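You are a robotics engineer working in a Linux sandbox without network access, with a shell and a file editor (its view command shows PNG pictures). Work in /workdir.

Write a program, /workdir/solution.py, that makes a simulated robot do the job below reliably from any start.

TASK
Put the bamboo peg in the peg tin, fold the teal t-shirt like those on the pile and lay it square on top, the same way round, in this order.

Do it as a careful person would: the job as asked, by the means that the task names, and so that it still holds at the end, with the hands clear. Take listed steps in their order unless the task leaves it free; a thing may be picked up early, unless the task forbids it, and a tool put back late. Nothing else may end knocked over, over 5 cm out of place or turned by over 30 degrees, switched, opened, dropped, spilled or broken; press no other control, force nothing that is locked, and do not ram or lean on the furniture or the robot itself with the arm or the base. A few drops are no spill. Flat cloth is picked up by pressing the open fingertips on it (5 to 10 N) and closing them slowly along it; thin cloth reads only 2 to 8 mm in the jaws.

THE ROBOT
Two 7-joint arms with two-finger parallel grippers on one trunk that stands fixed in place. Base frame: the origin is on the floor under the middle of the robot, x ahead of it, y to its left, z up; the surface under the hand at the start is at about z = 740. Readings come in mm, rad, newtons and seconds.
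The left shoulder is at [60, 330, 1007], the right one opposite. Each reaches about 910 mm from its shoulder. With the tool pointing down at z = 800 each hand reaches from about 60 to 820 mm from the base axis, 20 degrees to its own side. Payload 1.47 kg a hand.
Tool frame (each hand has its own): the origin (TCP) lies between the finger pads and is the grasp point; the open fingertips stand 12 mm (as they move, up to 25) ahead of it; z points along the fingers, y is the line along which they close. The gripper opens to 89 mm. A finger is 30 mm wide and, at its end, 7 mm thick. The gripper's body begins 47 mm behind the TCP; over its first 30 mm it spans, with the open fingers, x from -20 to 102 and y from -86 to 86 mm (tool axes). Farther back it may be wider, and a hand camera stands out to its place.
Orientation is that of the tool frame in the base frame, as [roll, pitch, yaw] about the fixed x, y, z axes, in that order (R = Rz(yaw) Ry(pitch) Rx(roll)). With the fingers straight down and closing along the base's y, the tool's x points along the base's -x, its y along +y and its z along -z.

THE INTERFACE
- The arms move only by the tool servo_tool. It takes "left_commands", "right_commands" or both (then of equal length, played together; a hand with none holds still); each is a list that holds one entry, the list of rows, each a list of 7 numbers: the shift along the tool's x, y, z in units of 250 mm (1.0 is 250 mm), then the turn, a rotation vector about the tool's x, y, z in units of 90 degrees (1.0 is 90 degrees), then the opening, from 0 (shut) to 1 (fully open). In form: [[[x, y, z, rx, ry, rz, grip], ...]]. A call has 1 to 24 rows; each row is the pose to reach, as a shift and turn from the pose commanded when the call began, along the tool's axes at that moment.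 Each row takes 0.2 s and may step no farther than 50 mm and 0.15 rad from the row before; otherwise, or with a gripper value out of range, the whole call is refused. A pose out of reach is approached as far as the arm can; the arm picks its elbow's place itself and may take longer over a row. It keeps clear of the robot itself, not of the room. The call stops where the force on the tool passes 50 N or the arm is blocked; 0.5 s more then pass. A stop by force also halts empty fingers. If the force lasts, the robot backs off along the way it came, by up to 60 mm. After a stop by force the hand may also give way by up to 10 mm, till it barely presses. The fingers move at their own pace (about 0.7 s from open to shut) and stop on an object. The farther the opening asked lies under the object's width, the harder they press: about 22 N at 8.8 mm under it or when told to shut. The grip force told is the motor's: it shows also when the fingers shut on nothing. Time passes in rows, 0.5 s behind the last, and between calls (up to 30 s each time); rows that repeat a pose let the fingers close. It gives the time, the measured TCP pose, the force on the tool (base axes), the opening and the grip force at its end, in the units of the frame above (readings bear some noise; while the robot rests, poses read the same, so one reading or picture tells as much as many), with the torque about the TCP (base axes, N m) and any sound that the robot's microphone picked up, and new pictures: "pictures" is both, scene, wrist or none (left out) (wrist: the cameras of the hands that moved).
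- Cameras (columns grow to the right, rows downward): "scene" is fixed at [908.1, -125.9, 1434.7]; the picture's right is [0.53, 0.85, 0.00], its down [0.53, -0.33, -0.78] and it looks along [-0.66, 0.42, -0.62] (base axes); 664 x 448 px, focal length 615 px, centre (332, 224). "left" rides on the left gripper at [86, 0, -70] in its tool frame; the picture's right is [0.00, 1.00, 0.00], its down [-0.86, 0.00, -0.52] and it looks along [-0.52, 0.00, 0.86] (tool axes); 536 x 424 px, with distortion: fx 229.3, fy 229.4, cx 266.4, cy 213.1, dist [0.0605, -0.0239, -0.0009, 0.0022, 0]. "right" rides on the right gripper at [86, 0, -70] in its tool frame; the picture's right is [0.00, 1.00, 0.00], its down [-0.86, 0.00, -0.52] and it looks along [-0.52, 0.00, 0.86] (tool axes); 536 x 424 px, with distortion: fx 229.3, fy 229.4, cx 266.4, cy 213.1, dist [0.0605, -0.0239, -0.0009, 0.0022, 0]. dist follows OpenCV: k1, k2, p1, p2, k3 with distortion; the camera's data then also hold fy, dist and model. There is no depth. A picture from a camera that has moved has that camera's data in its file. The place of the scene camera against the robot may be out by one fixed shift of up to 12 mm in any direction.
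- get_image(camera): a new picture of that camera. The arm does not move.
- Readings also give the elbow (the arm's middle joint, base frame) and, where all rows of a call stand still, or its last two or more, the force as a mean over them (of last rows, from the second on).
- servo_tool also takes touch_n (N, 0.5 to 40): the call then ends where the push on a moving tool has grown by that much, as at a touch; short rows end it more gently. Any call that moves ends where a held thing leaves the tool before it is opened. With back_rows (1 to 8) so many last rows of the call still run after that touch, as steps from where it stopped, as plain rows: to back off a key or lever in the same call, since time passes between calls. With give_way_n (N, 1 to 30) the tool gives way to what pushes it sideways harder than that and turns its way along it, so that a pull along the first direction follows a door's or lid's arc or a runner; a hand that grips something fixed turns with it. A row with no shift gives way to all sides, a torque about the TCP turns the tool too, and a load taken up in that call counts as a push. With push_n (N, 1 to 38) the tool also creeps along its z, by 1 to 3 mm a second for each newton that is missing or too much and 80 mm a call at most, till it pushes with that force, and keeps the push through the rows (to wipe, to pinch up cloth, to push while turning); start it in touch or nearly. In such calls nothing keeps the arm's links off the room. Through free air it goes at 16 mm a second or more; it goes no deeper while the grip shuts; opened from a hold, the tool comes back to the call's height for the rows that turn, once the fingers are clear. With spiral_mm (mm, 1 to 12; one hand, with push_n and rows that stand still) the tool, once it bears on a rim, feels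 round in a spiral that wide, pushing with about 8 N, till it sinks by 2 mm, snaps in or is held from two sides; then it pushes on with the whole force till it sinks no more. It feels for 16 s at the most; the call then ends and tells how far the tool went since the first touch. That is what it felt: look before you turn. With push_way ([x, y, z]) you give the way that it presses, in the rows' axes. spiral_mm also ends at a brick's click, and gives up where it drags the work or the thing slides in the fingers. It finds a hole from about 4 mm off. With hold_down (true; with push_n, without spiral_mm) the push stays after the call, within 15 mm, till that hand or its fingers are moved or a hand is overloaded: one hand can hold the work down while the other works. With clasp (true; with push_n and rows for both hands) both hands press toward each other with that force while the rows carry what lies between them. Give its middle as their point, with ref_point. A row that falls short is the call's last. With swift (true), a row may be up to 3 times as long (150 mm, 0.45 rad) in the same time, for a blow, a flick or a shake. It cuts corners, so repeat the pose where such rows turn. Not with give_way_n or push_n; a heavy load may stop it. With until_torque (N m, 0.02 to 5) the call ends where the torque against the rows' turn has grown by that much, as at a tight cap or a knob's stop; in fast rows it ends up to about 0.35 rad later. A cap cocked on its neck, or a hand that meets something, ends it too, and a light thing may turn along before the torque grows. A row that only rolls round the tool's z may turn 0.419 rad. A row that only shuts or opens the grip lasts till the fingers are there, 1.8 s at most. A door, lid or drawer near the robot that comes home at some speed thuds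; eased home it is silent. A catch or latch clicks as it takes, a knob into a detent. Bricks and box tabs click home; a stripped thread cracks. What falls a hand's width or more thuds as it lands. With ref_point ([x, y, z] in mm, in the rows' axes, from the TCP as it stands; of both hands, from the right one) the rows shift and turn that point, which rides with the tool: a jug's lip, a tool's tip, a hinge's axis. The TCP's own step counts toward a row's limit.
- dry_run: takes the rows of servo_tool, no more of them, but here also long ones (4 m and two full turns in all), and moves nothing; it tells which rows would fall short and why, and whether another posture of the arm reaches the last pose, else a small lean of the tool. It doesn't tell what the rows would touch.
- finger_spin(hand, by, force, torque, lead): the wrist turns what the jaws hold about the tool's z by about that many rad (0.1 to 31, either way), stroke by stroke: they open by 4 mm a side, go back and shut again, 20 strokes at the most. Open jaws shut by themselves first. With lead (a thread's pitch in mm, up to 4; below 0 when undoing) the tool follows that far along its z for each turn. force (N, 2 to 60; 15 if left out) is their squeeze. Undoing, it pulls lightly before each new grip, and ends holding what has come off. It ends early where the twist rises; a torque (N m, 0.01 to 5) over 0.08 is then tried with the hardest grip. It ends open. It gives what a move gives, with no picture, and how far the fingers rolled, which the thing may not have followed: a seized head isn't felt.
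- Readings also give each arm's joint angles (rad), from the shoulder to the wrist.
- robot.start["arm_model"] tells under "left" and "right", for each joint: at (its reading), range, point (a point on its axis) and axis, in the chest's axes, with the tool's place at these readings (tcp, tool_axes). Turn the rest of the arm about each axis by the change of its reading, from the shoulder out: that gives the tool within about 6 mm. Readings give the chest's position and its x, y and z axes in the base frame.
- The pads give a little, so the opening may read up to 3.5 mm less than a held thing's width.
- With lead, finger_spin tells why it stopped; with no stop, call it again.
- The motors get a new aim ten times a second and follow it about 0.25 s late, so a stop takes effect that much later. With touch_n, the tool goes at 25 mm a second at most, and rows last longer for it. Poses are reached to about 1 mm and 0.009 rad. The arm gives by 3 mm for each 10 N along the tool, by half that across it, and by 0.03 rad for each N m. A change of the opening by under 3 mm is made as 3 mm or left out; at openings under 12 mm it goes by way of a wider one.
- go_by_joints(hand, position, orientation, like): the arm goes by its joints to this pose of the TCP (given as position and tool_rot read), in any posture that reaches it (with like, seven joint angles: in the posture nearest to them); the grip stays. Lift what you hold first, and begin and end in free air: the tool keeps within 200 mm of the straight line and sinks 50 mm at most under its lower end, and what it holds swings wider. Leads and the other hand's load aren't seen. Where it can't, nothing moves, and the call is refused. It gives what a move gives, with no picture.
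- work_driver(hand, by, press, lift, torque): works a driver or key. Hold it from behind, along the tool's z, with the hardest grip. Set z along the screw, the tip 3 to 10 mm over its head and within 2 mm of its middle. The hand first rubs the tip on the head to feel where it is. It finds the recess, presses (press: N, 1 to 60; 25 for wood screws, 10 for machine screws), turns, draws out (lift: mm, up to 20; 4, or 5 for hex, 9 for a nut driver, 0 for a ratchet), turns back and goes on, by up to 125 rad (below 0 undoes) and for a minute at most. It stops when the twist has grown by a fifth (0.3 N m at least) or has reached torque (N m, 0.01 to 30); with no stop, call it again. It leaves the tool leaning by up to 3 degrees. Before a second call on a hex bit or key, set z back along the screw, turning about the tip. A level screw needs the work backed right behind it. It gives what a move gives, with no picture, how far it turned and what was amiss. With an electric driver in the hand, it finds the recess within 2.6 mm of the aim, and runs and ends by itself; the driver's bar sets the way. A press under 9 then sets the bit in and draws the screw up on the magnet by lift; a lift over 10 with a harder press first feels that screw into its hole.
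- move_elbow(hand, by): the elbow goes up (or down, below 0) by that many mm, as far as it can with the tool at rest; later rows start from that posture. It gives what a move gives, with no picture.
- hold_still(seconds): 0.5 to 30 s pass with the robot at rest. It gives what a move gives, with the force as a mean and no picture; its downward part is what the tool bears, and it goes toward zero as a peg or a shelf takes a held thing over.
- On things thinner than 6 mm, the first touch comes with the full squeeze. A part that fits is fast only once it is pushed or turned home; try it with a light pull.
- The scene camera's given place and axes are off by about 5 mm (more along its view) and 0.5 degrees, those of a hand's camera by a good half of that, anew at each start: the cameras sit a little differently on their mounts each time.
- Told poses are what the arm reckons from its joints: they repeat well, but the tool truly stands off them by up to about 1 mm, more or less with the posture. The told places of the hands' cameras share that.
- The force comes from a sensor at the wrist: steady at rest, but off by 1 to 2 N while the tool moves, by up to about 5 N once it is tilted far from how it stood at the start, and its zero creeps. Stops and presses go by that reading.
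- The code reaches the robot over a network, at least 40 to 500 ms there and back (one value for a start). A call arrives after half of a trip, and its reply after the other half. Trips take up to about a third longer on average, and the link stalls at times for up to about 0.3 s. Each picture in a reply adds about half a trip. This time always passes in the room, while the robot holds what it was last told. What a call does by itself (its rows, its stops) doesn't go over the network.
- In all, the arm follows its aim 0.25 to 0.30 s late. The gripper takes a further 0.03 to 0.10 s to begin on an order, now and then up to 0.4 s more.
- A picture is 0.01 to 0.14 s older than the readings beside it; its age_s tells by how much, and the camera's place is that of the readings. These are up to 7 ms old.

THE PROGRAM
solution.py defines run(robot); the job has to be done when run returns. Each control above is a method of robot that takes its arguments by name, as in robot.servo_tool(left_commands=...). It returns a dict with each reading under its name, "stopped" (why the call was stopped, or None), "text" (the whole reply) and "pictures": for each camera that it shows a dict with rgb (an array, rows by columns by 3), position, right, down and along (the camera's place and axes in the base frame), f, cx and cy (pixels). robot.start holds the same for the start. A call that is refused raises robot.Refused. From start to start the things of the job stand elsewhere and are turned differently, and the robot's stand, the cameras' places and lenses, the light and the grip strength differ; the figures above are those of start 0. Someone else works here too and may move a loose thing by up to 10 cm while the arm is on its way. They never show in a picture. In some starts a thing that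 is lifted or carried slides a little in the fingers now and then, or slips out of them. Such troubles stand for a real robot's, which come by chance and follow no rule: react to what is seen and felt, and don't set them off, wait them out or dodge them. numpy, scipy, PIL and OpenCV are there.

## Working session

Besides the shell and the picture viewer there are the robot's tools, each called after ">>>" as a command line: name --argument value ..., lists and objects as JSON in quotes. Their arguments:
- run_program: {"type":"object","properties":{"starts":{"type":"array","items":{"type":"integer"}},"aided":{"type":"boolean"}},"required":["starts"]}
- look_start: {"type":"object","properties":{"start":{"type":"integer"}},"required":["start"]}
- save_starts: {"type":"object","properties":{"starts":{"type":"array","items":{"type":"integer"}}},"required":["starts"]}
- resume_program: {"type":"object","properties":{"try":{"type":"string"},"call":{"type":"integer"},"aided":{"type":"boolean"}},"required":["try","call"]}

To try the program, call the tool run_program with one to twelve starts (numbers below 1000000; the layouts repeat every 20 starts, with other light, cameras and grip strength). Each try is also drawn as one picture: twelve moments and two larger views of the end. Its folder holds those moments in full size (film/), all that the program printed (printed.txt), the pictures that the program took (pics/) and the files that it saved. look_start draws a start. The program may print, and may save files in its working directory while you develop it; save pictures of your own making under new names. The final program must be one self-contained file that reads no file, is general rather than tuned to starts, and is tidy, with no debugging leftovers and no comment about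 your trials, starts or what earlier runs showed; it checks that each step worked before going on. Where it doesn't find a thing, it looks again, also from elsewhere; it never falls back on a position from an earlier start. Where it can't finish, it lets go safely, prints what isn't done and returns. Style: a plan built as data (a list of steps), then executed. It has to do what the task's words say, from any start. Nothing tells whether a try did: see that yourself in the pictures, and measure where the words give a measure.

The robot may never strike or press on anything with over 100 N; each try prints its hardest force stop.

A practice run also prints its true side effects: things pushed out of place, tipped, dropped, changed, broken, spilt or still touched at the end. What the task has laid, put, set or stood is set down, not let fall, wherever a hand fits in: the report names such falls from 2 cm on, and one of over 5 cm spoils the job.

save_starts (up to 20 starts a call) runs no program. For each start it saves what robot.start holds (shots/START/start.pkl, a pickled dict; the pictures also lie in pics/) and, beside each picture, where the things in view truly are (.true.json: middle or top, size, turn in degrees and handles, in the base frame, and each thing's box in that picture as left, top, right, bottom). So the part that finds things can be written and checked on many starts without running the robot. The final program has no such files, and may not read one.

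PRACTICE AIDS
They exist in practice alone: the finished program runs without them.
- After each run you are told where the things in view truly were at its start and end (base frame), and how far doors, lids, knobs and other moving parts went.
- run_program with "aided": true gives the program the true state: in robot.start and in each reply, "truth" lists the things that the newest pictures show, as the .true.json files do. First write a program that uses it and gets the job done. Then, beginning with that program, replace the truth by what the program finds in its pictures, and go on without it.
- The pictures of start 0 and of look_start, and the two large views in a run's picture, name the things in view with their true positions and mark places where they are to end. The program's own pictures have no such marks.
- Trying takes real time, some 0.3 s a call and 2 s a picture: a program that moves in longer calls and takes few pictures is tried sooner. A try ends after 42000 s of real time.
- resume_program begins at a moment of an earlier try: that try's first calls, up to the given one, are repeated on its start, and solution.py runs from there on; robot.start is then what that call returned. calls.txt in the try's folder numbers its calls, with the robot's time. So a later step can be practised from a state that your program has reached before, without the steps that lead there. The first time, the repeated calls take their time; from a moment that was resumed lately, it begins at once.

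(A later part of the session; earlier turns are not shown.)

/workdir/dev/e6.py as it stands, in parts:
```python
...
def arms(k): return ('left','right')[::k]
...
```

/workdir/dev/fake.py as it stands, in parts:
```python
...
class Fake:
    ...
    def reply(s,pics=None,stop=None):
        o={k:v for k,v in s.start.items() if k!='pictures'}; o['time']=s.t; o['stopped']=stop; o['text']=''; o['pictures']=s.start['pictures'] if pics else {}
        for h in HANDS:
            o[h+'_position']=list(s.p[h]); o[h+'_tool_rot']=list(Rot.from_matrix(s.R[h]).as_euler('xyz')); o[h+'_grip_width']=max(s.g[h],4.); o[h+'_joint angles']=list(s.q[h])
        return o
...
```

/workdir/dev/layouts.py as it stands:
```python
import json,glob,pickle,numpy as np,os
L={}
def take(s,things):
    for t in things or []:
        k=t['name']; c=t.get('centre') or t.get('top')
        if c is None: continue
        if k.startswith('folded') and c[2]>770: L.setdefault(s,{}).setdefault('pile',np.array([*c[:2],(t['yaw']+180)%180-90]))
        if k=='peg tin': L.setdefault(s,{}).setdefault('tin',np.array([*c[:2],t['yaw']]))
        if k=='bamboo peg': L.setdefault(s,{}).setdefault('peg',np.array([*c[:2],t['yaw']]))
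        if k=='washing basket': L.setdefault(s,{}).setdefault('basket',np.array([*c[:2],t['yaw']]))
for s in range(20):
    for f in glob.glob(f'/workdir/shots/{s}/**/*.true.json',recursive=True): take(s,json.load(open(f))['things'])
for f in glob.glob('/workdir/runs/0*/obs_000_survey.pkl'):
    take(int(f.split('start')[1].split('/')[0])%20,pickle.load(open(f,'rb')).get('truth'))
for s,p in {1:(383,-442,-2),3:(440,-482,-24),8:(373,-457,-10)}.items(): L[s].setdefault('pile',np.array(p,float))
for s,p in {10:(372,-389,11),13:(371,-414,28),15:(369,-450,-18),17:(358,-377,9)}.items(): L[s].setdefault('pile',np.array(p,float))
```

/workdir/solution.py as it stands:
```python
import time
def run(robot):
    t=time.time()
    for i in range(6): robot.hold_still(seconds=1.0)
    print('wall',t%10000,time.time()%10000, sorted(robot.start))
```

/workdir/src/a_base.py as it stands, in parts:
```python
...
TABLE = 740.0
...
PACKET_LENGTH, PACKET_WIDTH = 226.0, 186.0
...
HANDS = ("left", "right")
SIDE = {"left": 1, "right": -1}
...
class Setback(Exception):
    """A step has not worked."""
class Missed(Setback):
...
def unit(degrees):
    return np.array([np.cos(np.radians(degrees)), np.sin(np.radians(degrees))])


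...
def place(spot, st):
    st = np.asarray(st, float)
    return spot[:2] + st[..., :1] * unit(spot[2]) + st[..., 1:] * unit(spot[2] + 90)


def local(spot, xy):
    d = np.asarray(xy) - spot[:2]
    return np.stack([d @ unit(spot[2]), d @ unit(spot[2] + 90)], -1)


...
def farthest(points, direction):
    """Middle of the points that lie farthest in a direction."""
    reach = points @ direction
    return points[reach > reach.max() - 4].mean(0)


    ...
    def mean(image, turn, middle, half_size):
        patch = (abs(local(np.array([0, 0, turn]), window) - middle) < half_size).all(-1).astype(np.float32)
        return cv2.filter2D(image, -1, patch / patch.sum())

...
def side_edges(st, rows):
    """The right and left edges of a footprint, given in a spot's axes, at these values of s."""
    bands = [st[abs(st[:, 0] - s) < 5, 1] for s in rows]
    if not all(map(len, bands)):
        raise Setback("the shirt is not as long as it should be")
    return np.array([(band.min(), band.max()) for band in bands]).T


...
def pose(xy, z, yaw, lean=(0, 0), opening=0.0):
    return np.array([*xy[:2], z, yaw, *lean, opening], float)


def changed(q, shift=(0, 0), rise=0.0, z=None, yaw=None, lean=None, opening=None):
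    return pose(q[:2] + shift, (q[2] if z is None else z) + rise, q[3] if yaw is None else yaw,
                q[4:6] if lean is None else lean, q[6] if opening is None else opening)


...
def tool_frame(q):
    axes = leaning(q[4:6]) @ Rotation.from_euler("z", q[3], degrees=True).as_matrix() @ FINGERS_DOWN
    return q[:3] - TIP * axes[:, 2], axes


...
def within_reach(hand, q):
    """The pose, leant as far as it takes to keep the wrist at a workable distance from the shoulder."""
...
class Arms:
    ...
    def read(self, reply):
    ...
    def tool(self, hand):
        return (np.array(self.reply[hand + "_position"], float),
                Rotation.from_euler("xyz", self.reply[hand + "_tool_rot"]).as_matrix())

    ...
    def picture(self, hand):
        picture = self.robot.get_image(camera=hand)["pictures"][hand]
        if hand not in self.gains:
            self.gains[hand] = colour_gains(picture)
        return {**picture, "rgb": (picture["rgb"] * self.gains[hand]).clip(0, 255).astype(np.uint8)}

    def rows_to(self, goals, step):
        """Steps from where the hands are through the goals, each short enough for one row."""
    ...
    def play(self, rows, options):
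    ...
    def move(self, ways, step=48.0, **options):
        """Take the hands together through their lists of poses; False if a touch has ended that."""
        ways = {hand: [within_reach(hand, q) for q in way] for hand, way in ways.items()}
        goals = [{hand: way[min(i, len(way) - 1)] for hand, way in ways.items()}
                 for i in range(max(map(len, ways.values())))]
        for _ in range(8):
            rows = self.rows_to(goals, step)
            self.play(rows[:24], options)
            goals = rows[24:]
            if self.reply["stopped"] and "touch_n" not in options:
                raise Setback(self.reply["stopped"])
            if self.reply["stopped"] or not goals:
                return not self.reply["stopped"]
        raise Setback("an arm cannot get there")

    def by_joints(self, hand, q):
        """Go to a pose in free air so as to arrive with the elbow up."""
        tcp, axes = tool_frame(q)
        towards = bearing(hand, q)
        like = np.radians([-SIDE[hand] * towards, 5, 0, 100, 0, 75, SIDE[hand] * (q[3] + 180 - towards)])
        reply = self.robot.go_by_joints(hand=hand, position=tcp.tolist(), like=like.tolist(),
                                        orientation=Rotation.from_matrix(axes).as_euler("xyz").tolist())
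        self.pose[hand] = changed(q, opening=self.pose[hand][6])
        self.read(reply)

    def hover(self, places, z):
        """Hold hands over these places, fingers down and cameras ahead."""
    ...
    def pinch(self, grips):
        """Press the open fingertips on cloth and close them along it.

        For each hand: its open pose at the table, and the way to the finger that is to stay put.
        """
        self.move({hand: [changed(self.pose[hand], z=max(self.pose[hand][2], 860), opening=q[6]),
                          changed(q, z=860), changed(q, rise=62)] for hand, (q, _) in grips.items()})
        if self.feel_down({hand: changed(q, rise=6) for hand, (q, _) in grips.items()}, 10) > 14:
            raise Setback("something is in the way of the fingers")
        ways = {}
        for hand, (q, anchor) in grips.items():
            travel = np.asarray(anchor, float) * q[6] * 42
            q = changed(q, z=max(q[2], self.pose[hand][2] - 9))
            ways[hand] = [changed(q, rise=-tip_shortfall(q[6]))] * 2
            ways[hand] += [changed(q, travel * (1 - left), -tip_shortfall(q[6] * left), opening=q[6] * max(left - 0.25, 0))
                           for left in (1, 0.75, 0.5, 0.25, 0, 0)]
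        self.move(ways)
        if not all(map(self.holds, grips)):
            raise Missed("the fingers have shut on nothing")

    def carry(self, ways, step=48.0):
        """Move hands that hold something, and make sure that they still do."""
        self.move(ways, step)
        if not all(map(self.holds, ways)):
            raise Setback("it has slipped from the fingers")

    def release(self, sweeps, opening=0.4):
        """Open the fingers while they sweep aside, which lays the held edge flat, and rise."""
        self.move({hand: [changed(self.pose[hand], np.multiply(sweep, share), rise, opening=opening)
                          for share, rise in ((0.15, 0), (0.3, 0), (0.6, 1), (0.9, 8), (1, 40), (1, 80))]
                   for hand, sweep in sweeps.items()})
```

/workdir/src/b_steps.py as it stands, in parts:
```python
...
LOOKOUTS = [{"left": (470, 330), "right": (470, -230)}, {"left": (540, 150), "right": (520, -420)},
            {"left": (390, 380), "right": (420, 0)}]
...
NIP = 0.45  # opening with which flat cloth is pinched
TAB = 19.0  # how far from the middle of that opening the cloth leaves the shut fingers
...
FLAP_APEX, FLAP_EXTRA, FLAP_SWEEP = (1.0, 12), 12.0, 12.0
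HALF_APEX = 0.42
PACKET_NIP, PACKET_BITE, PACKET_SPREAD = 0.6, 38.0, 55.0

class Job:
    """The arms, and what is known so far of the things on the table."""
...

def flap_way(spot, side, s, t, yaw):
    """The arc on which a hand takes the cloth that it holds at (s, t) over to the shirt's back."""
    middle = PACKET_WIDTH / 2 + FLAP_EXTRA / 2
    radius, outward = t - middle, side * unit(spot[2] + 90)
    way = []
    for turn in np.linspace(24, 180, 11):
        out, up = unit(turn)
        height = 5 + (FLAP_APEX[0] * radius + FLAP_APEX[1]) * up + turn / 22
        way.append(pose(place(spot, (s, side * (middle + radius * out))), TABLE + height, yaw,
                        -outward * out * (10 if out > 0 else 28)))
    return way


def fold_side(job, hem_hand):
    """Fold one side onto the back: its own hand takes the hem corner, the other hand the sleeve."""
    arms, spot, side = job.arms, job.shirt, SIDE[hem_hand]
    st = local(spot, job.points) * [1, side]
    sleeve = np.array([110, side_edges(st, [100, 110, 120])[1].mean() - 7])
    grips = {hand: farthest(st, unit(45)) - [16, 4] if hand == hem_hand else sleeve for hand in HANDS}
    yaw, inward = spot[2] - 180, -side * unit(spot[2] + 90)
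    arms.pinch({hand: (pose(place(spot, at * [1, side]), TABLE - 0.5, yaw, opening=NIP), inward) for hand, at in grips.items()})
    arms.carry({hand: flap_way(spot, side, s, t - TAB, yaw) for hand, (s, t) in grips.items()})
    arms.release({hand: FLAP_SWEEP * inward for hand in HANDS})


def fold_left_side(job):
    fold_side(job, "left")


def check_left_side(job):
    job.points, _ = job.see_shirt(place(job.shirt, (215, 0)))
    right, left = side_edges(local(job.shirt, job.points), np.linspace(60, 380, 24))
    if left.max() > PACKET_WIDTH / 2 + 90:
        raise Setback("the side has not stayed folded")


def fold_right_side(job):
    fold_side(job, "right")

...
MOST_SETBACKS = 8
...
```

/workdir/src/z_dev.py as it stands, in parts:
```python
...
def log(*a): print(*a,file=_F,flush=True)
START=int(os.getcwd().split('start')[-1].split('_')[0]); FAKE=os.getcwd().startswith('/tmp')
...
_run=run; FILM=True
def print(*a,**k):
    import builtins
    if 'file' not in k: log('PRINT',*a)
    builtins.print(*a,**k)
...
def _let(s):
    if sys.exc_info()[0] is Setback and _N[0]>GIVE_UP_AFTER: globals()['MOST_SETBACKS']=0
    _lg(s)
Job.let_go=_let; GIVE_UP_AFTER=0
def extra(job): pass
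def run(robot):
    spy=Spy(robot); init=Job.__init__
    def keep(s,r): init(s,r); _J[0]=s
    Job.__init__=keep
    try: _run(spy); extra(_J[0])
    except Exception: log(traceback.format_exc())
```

```bash
cd /workdir; cat > src/t_dry.py <<'E'

def dry(arms,ways):
    o={}
    for hand,way in ways.items():
        tcp,axes=arms.tool(hand); c=[]
        for q in way:
            p,turned=tool_frame(within_reach(hand,q)); turn=Rotation.from_matrix(axes.T@turned).as_rotvec(degrees=True)
            c.append(np.r_[axes.T@(p-tcp)/250,turn/90,0.4].tolist())
        o[hand+'_commands']=[c]
    try: return arms.robot.dry_run(**o)['text']
    except Exception as e: return 'ERR '+str(e)
def run(robot):
    job=Job(robot); arms=job.arms
    for hand, xy in LOOKOUTS[0].items(): arms.by_joints(hand, pose(xy, 1170, -180))
    for x0,y0 in ((235,-44),(235,12),(215,84),(215,132),(225,180)):
        spot=np.array([x0,y0,0.]); arms.hover({'left':(510,max(y0+150,150)),'right':(510,min(y0-150,-100))},1190)
        for side in (1,-1):
            for hem in HANDS:
                W={}
                for hand in HANDS:
                    s,t=(412,159) if hand==hem else (110,200)
                    q=pose(place(spot,(s,side*t)),TABLE+2,-180)
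                    W[hand]=[changed(q,z=860),changed(q,rise=60),q]+flap_way(spot,side,s,t-TAB,-180)
                print('>>>',x0,y0,'side',side,'hem hand',hem,'|',dry(arms,W).replace('\n',' ')[:600])
E
cat src/a_base.py src/b_steps.py src/t_dry.py > solution.py
```

```text
(no output)
```

>>> run_program --starts '[0]' --aided true

```text
start 0: the program ran to its end; ended at 17 s after 27 calls; force stops 0; side effects: none; picture: runs/012_start0/film.png
truly, at the start (base frame, mm): bamboo peg middle [325.0, 359.0, 748.0], turned 177.0 degrees; peg tin top [519.0, 447.0, 744.0], turned -115.0 degrees; teal t-shirt middle [403.0, 114.0, 772.0], its own corners (two of the hem, then the upper outer ends) [[324.0, 110.0, 741.0], [396.0, 118.0, 741.0], [452.0, 16.0, 741.0], [348.0, 191.0, 741.0]], the middle of its top edge [487.0, 92.0, 745.0], 21% lying open; peg tin middle [519.0, 447.0, 760.0], turned -115.0 degrees
truly, at the end (base frame, mm): bamboo peg middle [325.0, 359.0, 748.0], turned 177.0 degrees; peg tin top [519.0, 447.0, 744.0], turned -115.0 degrees; teal t-shirt middle [403.0, 114.0, 772.0], its own corners (two of the hem, then the upper outer ends) [[324.0, 110.0, 741.0], [396.0, 118.0, 741.0], [452.0, 16.0, 741.0], [348.0, 191.0, 741.0]], the middle of its top edge [487.0, 92.0, 745.0], 21% lying open
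>>> 235 -44 side 1 hem hand left | every row is in reach
>>> 235 -44 side 1 hem hand right | every row is in reach
>>> 235 -44 side -1 hem hand left | every row is in reach
>>> 235 -44 side -1 hem hand right | every row is in reach
>>> 235 12 side 1 hem hand left | every row is in reach
>>> 235 12 side 1 hem hand right | every row is in reach
>>> 235 12 side -1 hem hand left | every row is in reach
>>> 235 12 side -1 hem hand right | every row is in reach
>>> 215 84 side 1 hem hand left | every row is in reach
>>> 215 84 side 1 hem hand right | every row is in reach
>>> 215 84 side -1 hem hand left | every row is in reach
>>> 215 84 side -1 hem hand right | every row is in reach
>>> 215 132 side 1 hem hand left | every row is in reach
>>> 215 132 side 1 hem hand right | every row is in reach
>>> 215 132 side -1 hem hand left | every row is in reach
>>> 215 132 side -1 hem hand right | every row is in reach
>>> 225 180 side 1 hem hand left | every row is in reach
>>> 225 180 side 1 hem hand right | every row is in reach
>>> 225 180 side -1 hem hand left | every row is in reach
>>> 225 180 side -1 hem hand right | every row is in reach
```

```bash
cd /workdir; cat > src/t_dry.py <<'E'

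def run(robot):
    job=Job(robot); arms=job.arms; np.set_printoptions(precision=1,suppress=True)
    for hand, xy in LOOKOUTS[0].items(): arms.by_joints(hand, pose(xy, 1170, -180))
    def go(tag,W,pic=False):
        t=arms.reply['time']
        try: arms.move(W,**({'pictures':'scene'} if pic else {}))
        except Exception as e: print('   EXC',e)
        r=arms.reply
        print('  ',tag,round(r['time']-t,1),*[f"{h[0]} err{(arms.pose[h]-within_reach(h,W[h][-1]))[:6]} el{np.array(r[h+'_elbow'])} j3 {r[h+'_joint angles'][2]:.2f}" for h in HANDS],[l for l in r['text'].split('\n') if 'reach' in l or 'short' in l or 'itself' in l])
    for x0,y0,dz in ((235,12,4),(235,-44,4),(215,-84,4),(215,-132,25),(225,-180,60)):
        spot=np.array([x0,y0,0.]); side=-1; print(x0,y0)
        arms.hover({'left':(510,max(y0+150,100)),'right':(510,min(y0-150,-150))},1190)
        G={h:(412,159) if h=='right' else (110,200) for h in HANDS}
        Q={h:pose(place(spot,(s,side*t)),TABLE+dz,-180,opening=.45) for h,(s,t) in G.items()}
        go('above',{h:[changed(q,z=860),changed(q,rise=60)] for h,q in Q.items()})
        go('down',{h:[q] for h,q in Q.items()},True)
        W={h:[changed(q,rise=dz) for q in flap_way(spot,side,s,t-TAB,-180)] for h,(s,t) in G.items()}
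        go('apex',{h:w[:5] for h,w in W.items()})
        if y0<0: go('end',{h:w[5:] for h,w in W.items()})
E
cat src/a_base.py src/b_steps.py src/t_dry.py > solution.py
```

```text
(no output)
```

>>> run_program --starts '[3]' --aided true

```text
start 3: the program ran to its end; ended at 78 s after 27 calls; force stops 0; side effects: none; picture: runs/013_start3/film.png
truly, at the start (base frame, mm): bamboo peg middle [338.0, 303.0, 748.0], turned 50.0 degrees; peg tin top [501.0, 314.0, 744.0], turned -91.0 degrees; teal t-shirt middle [403.0, 14.0, 772.0], its own corners (two of the hem, then the upper outer ends) [[324.0, 10.0, 741.0], [396.0, 18.0, 741.0], [452.0, -84.0, 741.0], [348.0, 91.0, 741.0]], the middle of its top edge [487.0, -8.0, 745.0], 21% lying open; peg tin middle [501.0, 314.0, 760.0], turned -91.0 degrees
truly, at the end (base frame, mm): bamboo peg middle [338.0, 303.0, 748.0], turned 50.0 degrees; peg tin top [501.0, 314.0, 744.0], turned -91.0 degrees; teal t-shirt middle [403.0, 15.0, 771.0], its own corners (two of the hem, then the upper outer ends) [[324.0, 10.0, 741.0], [396.0, 18.0, 741.0], [452.0, -84.0, 741.0], [348.0, 91.0, 741.0]], the middle of its top edge [487.0, -8.0, 745.0], 21% lying open; folded teal t-shirt middle [440.0, -477.0, 780.0], turned -112.0 degrees; folded teal t-shirt middle [446.0, -484.0, 759.0], turned -115.0 degrees; shirt board middle [445.0, -483.0, 744.0], turned -113.0 degrees; washing basket middle [818.0, -448.0, 780.0], turned -92.0 degrees
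-274.  1212.8] j3 0.07 []
   end 2.7 l err[-1.  -1.3 -1.4  0.  -0.1 -0.3] el[ 197.1  277.  1266.1] j3 0.83 r err[0.4 1.3 0.1 0.1 0.3 0.1] el[ 290.  -180.9 1124.1] j3 -0.10 []
215 -84
   above 4.2 l err[22.9 48.7 99.7  0.2 -0.1  0.1] el[ 218.   170.1 1201.9] j3 0.70 r err[-9.6  0.7 85.1  0.2  0.1 -0. ] el[ 212.  -318.9 1263.1] j3 0.16 ['left hand out of reach, approached as far as the arm can: row 11 (row 11: the arm would meet the other arm; short by 24.0 mm and 0.0 rad)']
   down 2.2 l err[ 0.3 -0.2  1.4 -0.3 -0.1 -0.1] el[ 227.   114.1 1124.9] j3 0.57 r err[-0.3  0.3  0.6 -0.2 -0.2  0. ] el[ 271.1 -314.9 1216.9] j3 0.13 []
   apex 2.7 l err[-0.7  0.1 -2.2  0.1 -0.2  0.1] el[ 211.9  201.  1228. ] j3 0.70 r err[-0.2 -0.9 -1.5 -0.1  0.4 -0. ] el[ 252.1 -302.  1233. ] j3 0.17 []
   end 2.6 l err[-0.1 -0.4  0.3 -0.   0.2  0. ] el[ 224.9  283.  1250.2] j3 0.82 r err[-0.4  0.   0.5 -0.1 -0.3  0.1] el[ 287.9 -214.  1160.1] j3 0.04 []
215 -132
   above 4.0 l err[ 3.2  1.  -1.1  0.1  0.2  0.1] el[ 175.   105.  1163.9] j3 0.20 r err[ 1.5  0.4  1.5 -0.   0.2 -0. ] el[ 235.1 -315.  1248. ] j3 -0.03 []
   down 1.3 l err[-0.5 -0.5  0.5  0.   0.1  0.1] el[ 179.    91.  1139.1] j3 0.18 r err[-0.   0.2  0.  -0.   0.2 -0. ] el[ 257.2 -313.2 1229.2] j3 -0.03 []
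   apex 2.2 l err[ 0.   0.2 -0.4 -0.1 -0.2 -0.1] el[ 167.8  149.1 1217.1] j3 0.20 r err[-0.1 -0.8  0.1 -0.2 -0.3  0.3] el[ 237.9 -302.1 1244.2] j3 0.01 []
   end 2.6 l err[-0.8 -0.8  0.2  0.1 -0.   0. ] el[ 182.9  234.1 1260. ] j3 0.58 r err[ 0.5  0.4  0.3 -0.2  0.1  0. ] el[ 270.  -219.9 1187.1] j3 -0.13 []
225 -180
   above 4.4 l err[-1.2 -0.2  0.8 -0.2  0.2 -0.1] el[ 185.1  111.  1165. ] j3 0.34 r err[ 0.3 -0.3  1.5  0.2 -0.1 -0.1] el[ 231.9 -309.9 1249. ] j3 -0.24 []
   down 1.8 l err[ 0.1  0.7 -0.9  0.1 -0.4 -0.1] el[ 192.    99.2 1140.9] j3 0.32 r err[ 0.4 -0.5  0.  -0.3  0.4  0.1] el[ 250.  -308.1 1235. ] j3 -0.22 []
   apex 2.0 l err[ -0.4 -20.7  -4.4  -0.1   2.5  -3.5] el[ 181.  125. 1186.] j3 0.34 r err[ 0.3 -0.4  0.5 -0.3 -0.2 -0. ] el[ 231.2 -297.9 1249.1] j3 -0.19 ['left hand out of reach, approached as far as the arm can: row 6 (row 6: the arm would meet the other arm; short by 20.0 mm and 0.07 rad)']
   end 2.0 l err[  -0.3 -107.8   85.    -0.1    3.7   22.4] el[ 181.  125. 1186.] j3 0.34 r err[  0.2 -33.8  47.2   0.2   0.2  22.1] el[ 234.1 -307.1 1247.9] j3 0.02 ['left hand out of reach, approached as far as the arm can: row 1 (row 1: the arm would meet the other arm; short by 43.0 mm and 0.07 rad)']
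```

```bash
cd /workdir; cut -c1-330 runs/013_start3/printed.txt; ls runs/013_start3/pics
```

```text
235 12
   above 3.2 l err[ 0.4 -1.9  1.1  0.  -0.1 -0. ] el[ 202.1  179.1 1221. ] j3 0.44 r err[-1.4  0.1 -0.6 -0.1 -0.2 -0.1] el[ 268.  -271.8 1211.9] j3 0.06 []
   down 1.9 l err[-0.1 -0.3 -0.5  0.  -0.1 -0. ] el[ 215.   162.9 1198.9] j3 0.39 r err[ 0.   0.5  0.3 -0.1  0.   0.1] el[ 285.9 -267.8 1190.1] j3 0.06 []
   apex 2.7 l err[-0.7 -0.5 -0.2  0.   0.4  0.3] el[ 152.9  244.  1275.9] j3 0.44 r err[ 0.1 -0.9 -0.6  0.2 -0.1  0.3] el[ 275.1 -254.9 1197.9] j3 0.09 []
235 -44
   above 4.0 l err[-0.6 -1.2  2.9  0.3 -0.1 -0.1] el[ 203.1  140.  1185.8] j3 0.37 r err[ 0.1  0.4  2.2 -0.1  0.1 -0.2] el[ 260.8 -289.9 1223.1] j3 0.04 []
   down 1.0 l err[ 0.2  0.5  0.4 -0.3 -0.1 -0.1] el[ 211.   127.  1163.9] j3 0.34 r err[-0.2 -0.4 -0.4  0.4 -0.1  0.2] el[ 282.  -288.  1199.9] j3 0.04 []
   apex 2.7 l err[-0.3 -0.3 -0.3 -0.1  0.1  0.3] el[ 173.   208.8 1254. ] j3 0.38 r err[ 0.1 -0.  -0.4 -0.1 -0.1  0. ] el[ 267.9 -274.  1212.8] j3 0.07 []
   end 2.7 l err[-1.  -1.3 -1.4  0.  -0.1 -0.3] el[ 197.1  277.  1266.1] j3 0.83 r err[0.4 1.3 0.1 0.1 0.3 0.1] el[ 290.  -180.9 1124.1] j3 -0.10 []
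215 -84
   above 4.2 l err[22.9 48.7 99.7  0.2 -0.1  0.1] el[ 218.   170.1 1201.9] j3 0.70 r err[-9.6  0.7 85.1  0.2  0.1 -0. ] el[ 212.  -318.9 1263.1] j3 0.16 ['left hand out of reach, approached as far as the arm can: row 11 (row 11: the arm would meet the other arm; short by 24.0 mm and 0.0 rad)']
   down 2.2 l err[ 0.3 -0.2  1.4 -0.3 -0.1 -0.1] el[ 227.   114.1 1124.9] j3 0.57 r err[-0.3  0.3  0.6 -0.2 -0.2  0. ] el[ 271.1 -314.9 1216.9] j3 0.13 []
   apex 2.7 l err[-0.7  0.1 -2.2  0.1 -0.2  0.1] el[ 211.9  201.  1228. ] j3 0.70 r err[-0.2 -0.9 -1.5 -0.1  0.4 -0. ] el[ 252.1 -302.  1233. ] j3 0.17 []
   end 2.6 l err[-0.1 -0.4  0.3 -0.   0.2  0. ] el[ 224.9  283.  1250.2] j3 0.82 r err[-0.4  0.   0.5 -0.1 -0.3  0.1] el[ 287.9 -214.  1160.1] j3 0.04 []
215 -132
   above 4.0 l err[ 3.2  1.  -1.1  0.1  0.2  0.1] el[ 175.   105.  1163.9] j3 0.20 r err[ 1.5  0.4  1.5 -0.   0.2 -0. ] el[ 235.1 -315.  1248. ] j3 -0.03 []
   down 1.3 l err[-0.5 -0.5  0.5  0.   0.1  0.1] el[ 179.    91.  1139.1] j3 0.18 r err[-0.   0.2  0.  -0.   0.2 -0. ] el[ 257.2 -313.2 1229.2] j3 -0.03 []
   apex 2.2 l err[ 0.   0.2 -0.4 -0.1 -0.2 -0.1] el[ 167.8  149.1 1217.1] j3 0.20 r err[-0.1 -0.8  0.1 -0.2 -0.3  0.3] el[ 237.9 -302.1 1244.2] j3 0.01 []
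   end 2.6 l err[-0.8 -0.8  0.2  0.1 -0.   0. ] el[ 182.9  234.1 1260. ] j3 0.58 r err[ 0.5  0.4  0.3 -0.2  0.1  0. ] el[ 270.  -219.9 1187.1] j3 -0.13 []
225 -180
   above 4.4 l err[-1.2 -0.2  0.8 -0.2  0.2 -0.1] el[ 185.1  111.  1165. ] j3 0.34 r err[ 0.3 -0.3  1.5  0.2 -0.1 -0.1] el[ 231.9 -309.9 1249. ] j3 -0.24 []
   down 1.8 l err[ 0.1  0.7 -0.9  0.1 -0.4 -0.1] el[ 192.    99.2 1140.9] j3 0.32 r err[ 0.4 -0.5  0.  -0.3  0.4  0.1] el[ 250.  -308.1 1235. ] j3 -0.22 []
   apex 2.0 l err[ -0.4 -20.7  -4.4  -0.1   2.5  -3.5] el[ 181.  125. 1186.] j3 0.34 r err[ 0.3 -0.4  0.5 -0.3 -0.2 -0. ] el[ 231.2 -297.9 1249.1] j3 -0.19 ['left hand out of reach, approached as far as the arm can: row 6 (row 6: the arm would meet the other arm; short by 20.0 mm and 0.07 rad)']
   end 2.0 l err[  -0.3 -107.8   85.    -0.1    3.7   22.4] el[ 181.  125. 1186.] j3 0.34 r err[  0.2 -33.8  47.2   0.2   0.2  22.1] el[ 234.1 -307.1 1247.9] j3 0.02 ['left hand out of reach, approached as far as the arm can: row 1 (row 1: the arm would meet the other arm; short by 43.0 mm and 0.07 rad)']
000_left.json
000_left.png
000_right.json
000_right.png
000_scene.json
000_scene.png
007_scene.json
007_scene.png
012_scene.json
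012_scene.png
019_scene.json
019_scene.png
027_scene.json
027_scene.png
033_scene.json
033_scene.png
```

View /workdir/runs/013_start3/film.png

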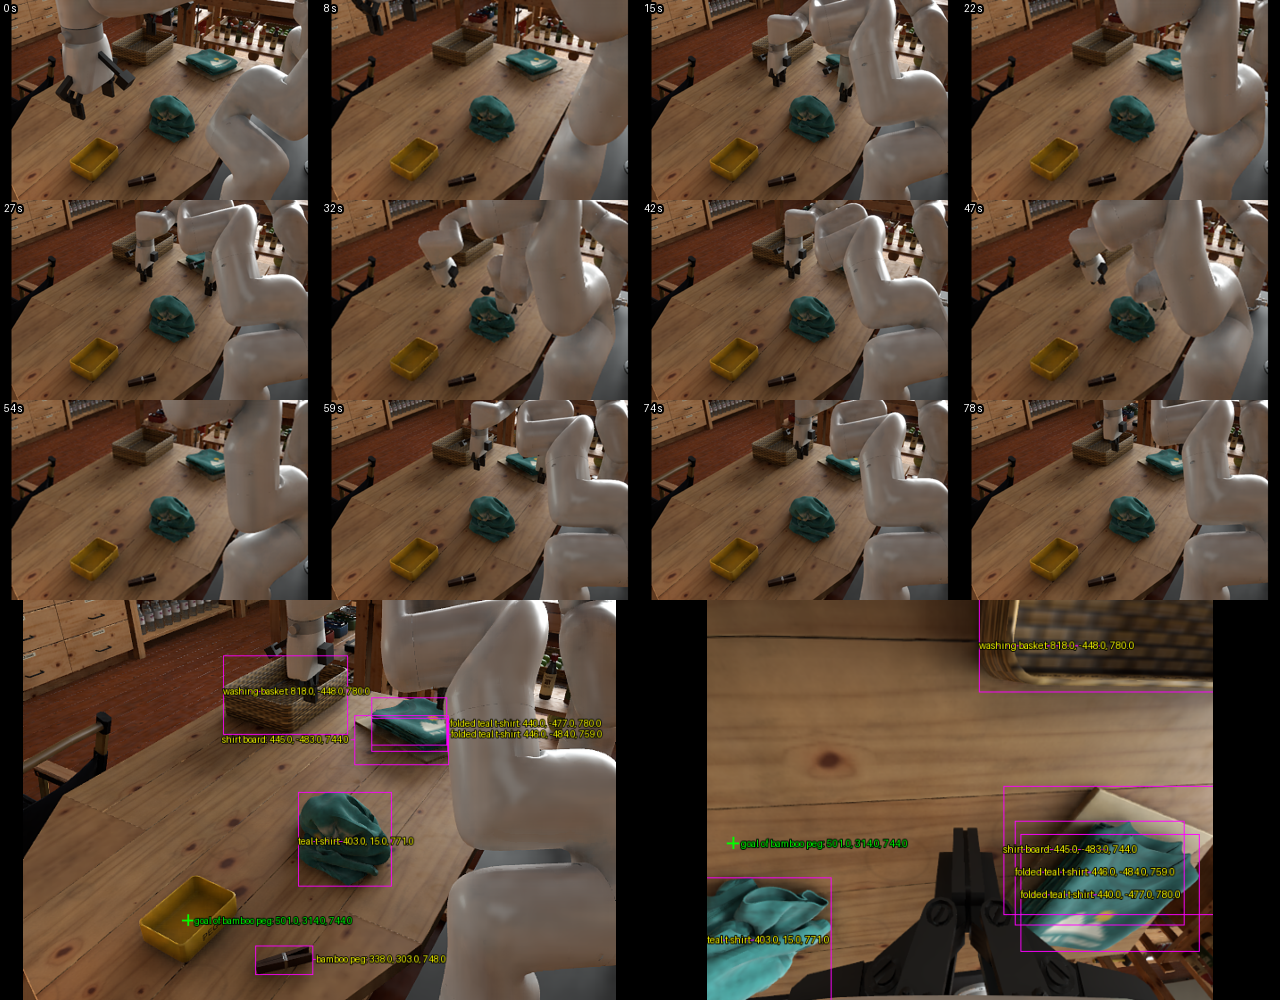

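```bash
cd /workdir; grep -B1 '!!' runs/009_*/log.txt | cut -c1-260 | head -40; grep -A1 "fold_right.pinch" runs/009_start320/log.txt | cut -c1-220
```

```text
58 [fold_right.pinch] t=127 wall=2535 l:[646, -83, 886] F[0.0, 0.1, -0.6] w39.5 j[0.  1.2 0.8] r:[389, -210, 886] F[-0.1, -0.2, 0.5] w40.3 j[-0.   2.6  0.2] 
59 [fold_right.pinch] t=131 wall=2622 l:[644, -69, 768] F[-0.1, -1.1, 5.3] w3.6 j[0.  1.2 0.8] r:[387, -192, 767] F[0.1, -1.8, 7.4] w3.9 j[0.  2.7 0.2] 
      obs 26 fold_right.pinch [[665, 104, 747], [660, -70, 741], [381, -193, 742], [318, 58, 745], [253, -7, 742]] 0.71 768.0
60 [fold_right.carry] t=135 wall=2758 l:[629, 10, 770] F[-0.2, 0.5, 2.2] w3.6 j[0.4 1.7 0.3] r:[344, 19, 774] F[0.1, 0.1, 0.9] w3.6 j[0.3 2.2 1. ] 
```

```bash
cd /workdir; python3 - <<'E'
s=open('src/a_base.py').read()
old=s[s.index('        for _ in range(8):\n            rows = self.rows_to'):s.index('    def by_joints')]
new='''        for _ in range(8):
            rows = self.rows_to(goals, step)
            self.play(rows[:24], options)
            if self.reply["stopped"] and "touch_n" in options:
                return False
            if self.reply["stopped"]:
                raise Setback(self.reply["stopped"])
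            short = any(np.linalg.norm((self.pose[hand] - q)[:3]) > 15 for hand, q in rows[:24][-1].items())
            goals = rows[:24][-1:] * int(short) + rows[24:]
            if not goals:
                return True
        raise Setback("an arm cannot get there")

'''
s=s.replace(old,new)
open('src/a_base.py','w').write(s)
s=open('src/b_steps.py').read()
a=s.index('def flap_way'); b=s.index('def fold_left_side')
s=s[:a]+'''def fold_side(job, hem_hand):
    """Fold one side onto the back: its own hand takes the hem corner, the other hand the sleeve."""
    arms, spot, side = job.arms, job.shirt, SIDE[hem_hand]
    st, outward = local(spot, job.points) * [1, side], side * unit(spot[2] + 90)
    sleeve = np.array([SLEEVE_S + 3, side_edges(st, [SLEEVE_S - 6, SLEEVE_S, SLEEVE_S + 6])[1].mean() - 7])
    middle = PACKET_WIDTH / 2 + FLAP_EXTRA / 2
    grips, arcs = {}, {}
    for hand in HANDS:
        at, askew, slant = (farthest(st, unit(45)) - [16, 4], 0, 0) if hand == hem_hand else (sleeve, 45, 14)
        closing, lean = unit(spot[2] + side * (askew - 90)), slant * unit(spot[2] + side * askew)
        xy = place(spot, at * [1, side])
        grips[hand] = pose(xy, TABLE - 0.5 + slant / 5, spot[2] - 180 + side * askew, lean, NIP), closing
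        s, t = local(spot, xy + TAB * closing) * [1, side]
        arcs[hand] = []
        for turn in np.linspace(24, 180, 11):
            out, up = unit(turn)
            height = 5 + (FLAP_APEX[0] * (t - middle) + FLAP_APEX[1]) * up + turn / 22 + slant / 5
            arcs[hand].append(pose(place(spot, (s, side * (middle + (t - middle) * out))), TABLE + height,
                                   spot[2] - 180 + side * askew * out, lean + (25 * outward - lean) * (1 - out) / 2))
    arms.pinch(grips)
    arms.carry(arcs)
    arms.release({hand: -FLAP_SWEEP * outward for hand in HANDS})


'''+s[b:]
s=s.replace("HALF_APEX = 0.42\n","HALF_APEX, SLEEVE_S = 0.42, 105\n")
open('src/b_steps.py','w').write(s)
s=open('src/a_base.py').read()
s=s.replace('''changed(q, z=860), changed(q, rise=62)] for hand''','''changed(q, z=850), changed(q, rise=62)] for hand''')
open('src/a_base.py','w').write(s)
s=open('src/z_dev.py').read()
s=s.replace("if sys.exc_info()[0] is Setback and _N[0]>GIVE_UP_AFTER: globals()['MOST_SETBACKS']=0","_FAILS.append(1)\n    if sys.exc_info()[0] is not Missed and _N[0]>GIVE_UP_AFTER and len(_FAILS)>RETRIES: globals()['MOST_SETBACKS']=0")
s=s.replace("GIVE_UP_AFTER=0","GIVE_UP_AFTER=0; RETRIES=0; _FAILS=[]")
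s=s.replace("try: _run(spy); extra(_J[0])","try:\n        _run(spy)\n        if MOST_SETBACKS: extra(_J[0])")
open('src/z_dev.py','w').write(s)
E
cat > src/v014.py <<'E'
GIVE_UP_AFTER=34
HI,LO=(1.0,12),(0.85,0)
VAR={ # from collar, iron, apex, extra, half apex
400:(40,0,HI,12,.42),403:(70,0,LO,12,.52),404:(70,1,HI,24,.42),405:(100,1,HI,12,.52),409:(70,1,LO,24,.42),410:(100,0,HI,24,.52),
411:(40,0,LO,24,.52),413:(100,1,LO,12,.42),416:(70,0,HI,12,.42),417:(55,0,HI,24,.52),418:(85,1,HI,12,.42),419:(55,1,LO,12,.42)}
FROM_COLLAR,IRON,FLAP_APEX,FLAP_EXTRA,HALF_APEX=VAR.get(START,VAR[416]); log(VAR.get(START))
def extra(job):
    p=job.pile; a=job.arms
    a.move({'right':[pose(p[:2]+[0,-60],1150,-180,opening=1)],'left':[pose(place(p,(0,340)),930,-90,(0,-60),1)]}); a.picture('left')
E
for n in 0 3 4 11 19 12 14 6 13; do python3 dev/fake2.py $n 2>&1 | cut -c1-170; done
```

```text
start 0
   spot [370.  80.   0.] tin 138.0 board 31.0
   spot [235.  12.   0.] tin 183.0 board 47.0
   time 161 calls 64
start 3
   spot [370.  50.   0.] tin 45.0 board 103.0
   spot [235.  12.   0.] tin 42.0 board 140.0
!! call 60 row 18 left unreachable [ 565. -440. 1023.] [ 0.91  1.26  0.26  0.49 -0.    0.3   1.84]
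!! call 61 row 1 left unreachable [ 572. -465. 1007.] [0.99 1.28 0.05 0.48 0.36 0.25 1.65]
   close call 61 [129, 12, 23, 23] [ 365. -382.  826.] [ 321. -495.  829.]
!! call 62 row 1 left unreachable [ 361. -380.  826.] [ 1.18  1.55 -1.69  0.01  1.57  1.18  2.17]
   close call 62 [119, 3, 23, 23] [ 338. -370.  906.] [ 295. -483.  909.]
!! call 63 row 1 left unreachable [ 338. -370.  906.] [ 1.21  1.4  -1.71  0.01  1.57  1.35  2.18]
   close call 63 [122, 0, 23, 23] [ 470.  200. 1105.] [ 460. -482. 1104.]
   time 167 calls 64
start 4
   spot [270. 180.  -5.] tin 22.0 board 14.0
   spot [215.  84.   8.] tin 18.0 board -1.0
     31 lay_face_down right [345. -64. 826.] j7 0.54 3.05 j4 2.52 j6 0.64 1.83
     32 lay_face_down right [345. -64. 770.] j7 2.66 2.99 j4 2.53 j6 0.54 0.61
   close call 53 [137, 11, 23, 23] [273. 151. 792.] [286.  31. 792.]
   close call 54 [131, 3, 23, 23] [246. 147. 872.] [259.  27. 872.]
   close call 55 [135, 0, 23, 23] [ 424.  255. 1214.] [ 424. -100. 1215.]
     62 lay_on_pile left [ 307. -168.  828.] j7 2.32 3.02 j4 2.11 j6 0.46 1.26
     63 lay_on_pile left [ 278. -174.  908.] j7 2.96 2.97 j4 2.12 j6 0.46 0.68
     64 check_pile left [ 470.  200. 1104.] j7 0.7 2.97 j4 2.2 j6 0.68 1.59
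   time 165 calls 65
start 11
   spot [330. 250.  -5.] tin 32.0 board 28.0
   spot [215. 172.   0.] tin 37.0 board 24.0
     31 lay_face_down right [405.   6. 826.] j7 0.46 2.95 j4 2.17 j6 0.76 1.9
     34 lay_face_down right [ 691.   60. 1194.] j7 2.32 3.04 j4 2.18 j6 0.68 1.67
     35 lay_face_down right [261.  64. 774.] j7 2.3 2.93 j4 2.4 j6 0.46 1.07
     36 lay_face_down right [233.  64. 854.] j7 2.93 2.95 j4 2.43 j6 0.45 0.69
     37 find_outline right [ 490. -100. 1215.] j7 0.44 2.92 j4 2.37 j6 0.78 1.88
   close call 38 [135, 11, 10, 15] [627. 331. 826.] [319. 364. 828.]
   close call 41 [126, 5, 10, 15] [627. 223. 775.] [338. 176. 778.]
   close call 60 [139, 7, 23, 23] [ 241.  232. 1036.] [ 241.  114. 1036.]
     62 lay_on_pile left [ 285. -179.  828.] j7 2.6 3.05 j4 2.01 j6 0.65 1.11
     63 lay_on_pile left [ 259. -193.  908.] j7 2.98 3.0 j4 1.99 j6 0.66 0.88
     64 check_pile left [ 470.  200. 1104.] j7 0.2 2.97 j4 2.17 j6 0.87 1.49
   time 165 calls 65
start 19
   spot [270. 220. -15.] tin 8.0 board 10.0
   spot [255.  60.  12.] tin 12.0 board -23.0
     31 lay_face_down right [300. -32. 826.] j7 0.54 3.01 j4 2.52 j6 0.73 1.83
     32 lay_face_down right [300. -32. 770.] j7 2.8 2.95 j4 2.53 j6 0.64 0.71
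   close call 45 [114, 11, 15, 10] [ 397. -107.  828.] [686. -10. 826.]
   close call 46 [131, 0, 15, 10] [ 397. -107.  772.] [686. -10. 770.]
   close call 47 [137, 6, 15, 11] [408. -91. 766.] [682.   9. 764.]
   close call 48 [115, 1, 15, 11] [376.  82. 778.] [658.  90. 775.]
   close call 63 [124, 12, 23, 23] [ 322. -119.  828.] [ 303. -230.  829.]
   close call 64 [121, 3, 23, 23] [ 292. -112.  908.] [ 274. -223.  909.]
   close call 65 [124, 0, 23, 23] [ 470.  200. 1104.] [ 432. -203. 1104.]
   time 166 calls 65
start 12
   spot [290. 210. -10.] tin 34.0 board 25.0
   spot [215. 132.   0.] tin 30.0 board 19.0
     31 lay_face_down right [345. -40. 826.] j7 0.52 3.05 j4 2.46 j6 0.67 1.85
     32 lay_face_down right [345. -40. 770.] j7 2.72 2.95 j4 2.46 j6 0.6 0.65
   close call 39 [123, 10, 11, 15] [627. 291. 826.] [320. 325. 828.]
   close call 42 [132, 5, 10, 15] [627. 183. 775.] [338. 136. 778.]
   close call 55 [136, 3, 23, 23] [259. 191. 872.] [252.  71. 872.]
   close call 56 [137, 0, 23, 23] [ 426.  283. 1214.] [ 426. -100. 1214.]
     63 lay_on_pile left [ 265. -153.  828.] j7 2.26 3.0 j4 2.25 j6 0.39 1.23
     64 lay_on_pile left [ 235. -157.  908.] j7 2.95 3.02 j4 2.26 j6 0.4 0.64
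     65 check_pile left [ 470.  200. 1104.] j7 0.82 3.03 j4 2.29 j6 0.64 1.68
   time 167 calls 66
start 14
   spot [290. 190.   0.] tin 34.0 board 32.0
   spot [215. 124.   4.] tin 33.0 board 27.0
     31 lay_face_down right [386. -47. 826.] j7 0.52 2.95 j4 2.37 j6 0.67 1.85
     32 lay_face_down right [386. -47. 770.] j7 2.92 2.95 j4 2.39 j6 0.51 0.64
     33 lay_face_down right [372. -36. 764.] j7 2.88 2.9 j4 2.4 j6 0.49 0.49
     34 lay_face_down right [ 697.   49. 1195.] j7 2.24 3.02 j4 2.39 j6 0.6 1.6
   close call 38 [134, 10, 11, 15] [612. 310. 826.] [306. 323. 828.]
   close call 53 [137, 11, 23, 23] [280. 187. 792.] [283.  67. 792.]
   close call 54 [132, 4, 23, 23] [253. 185. 872.] [255.  65. 872.]
   close call 55 [134, 0, 23, 23] [ 425.  285. 1215.] [ 425. -100. 1214.]
     62 lay_on_pile left [ 313. -194.  828.] j7 2.5 3.04 j4 1.94 j6 0.6 1.2
     63 lay_on_pile left [ 286. -205.  908.] j7 2.97 3.01 j4 1.93 j6 0.61 0.82
     64 check_pile left [ 470.  200. 1105.] j7 0.74 2.97 j4 2.12 j6 0.81 1.62
   time 167 calls 65
start 6
   spot [270. 110.  -5.] tin 40.0 board 25.0
   spot [215.  36.   4.] tin 25.0 board 8.0
     32 lay_face_down right [ 345. -134.  770.] j7 2.88 2.94 j4 2.7 j6 0.42 0.59
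     33 lay_face_down right [ 332. -121.  764.] j7 2.94 2.99 j4 2.71 j6 0.39 0.4
     34 lay_face_down right [ 700.  -39. 1198.] j7 2.07 2.98 j4 2.7 j6 0.54 1.53
   close call 62 [120, 12, 15, 0] [ 240. -276.  828.] [ 287. -390.  828.]
     62 lay_on_pile left [ 240. -276.  828.] j7 2.61 3.05 j4 1.67 j6 0.76 1.23
   close call 63 [96, 3, 15, 0] [ 211. -286.  908.] [ 259. -400.  908.]
     63 lay_on_pile left [ 211. -286.  908.] j7 2.99 3.02 j4 1.65 j6 0.76 0.97
   close call 64 [115, 0, 19, 0] [ 470.  200. 1104.] [ 381. -297. 1104.]
     64 check_pile left [ 470.  200. 1104.] j7 0.74 2.99 j4 2.1 j6 0.91 1.62
   time 163 calls 65
start 13
   spot [290.  30.   0.] tin 36.0 board 42.0
   spot [235. -28.   0.] tin 31.0 board 28.0
   close call 61 [82, 12, 14, 0] [ 247. -404.  825.] [ 304. -517.  828.]
     61 lay_on_pile left [ 247. -404.  825.] j7 2.83 3.05 j4 1.25 j6 0.7 0.87
   close call 62 [61, 3, 14, 0] [ 220. -417.  905.] [ 278. -531.  908.]
     62 lay_on_pile left [ 220. -417.  905.] j7 3.05 3.05 j4 1.21 j6 0.69 0.77
   close call 63 [70, 0, 14, 2] [ 470.  200. 1104.] [ 391. -414. 1104.]
     63 check_pile left [ 470.  200. 1104.] j7 0.88 3.07 j4 2.08 j6 0.66 1.73
   time 163 calls 64
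```

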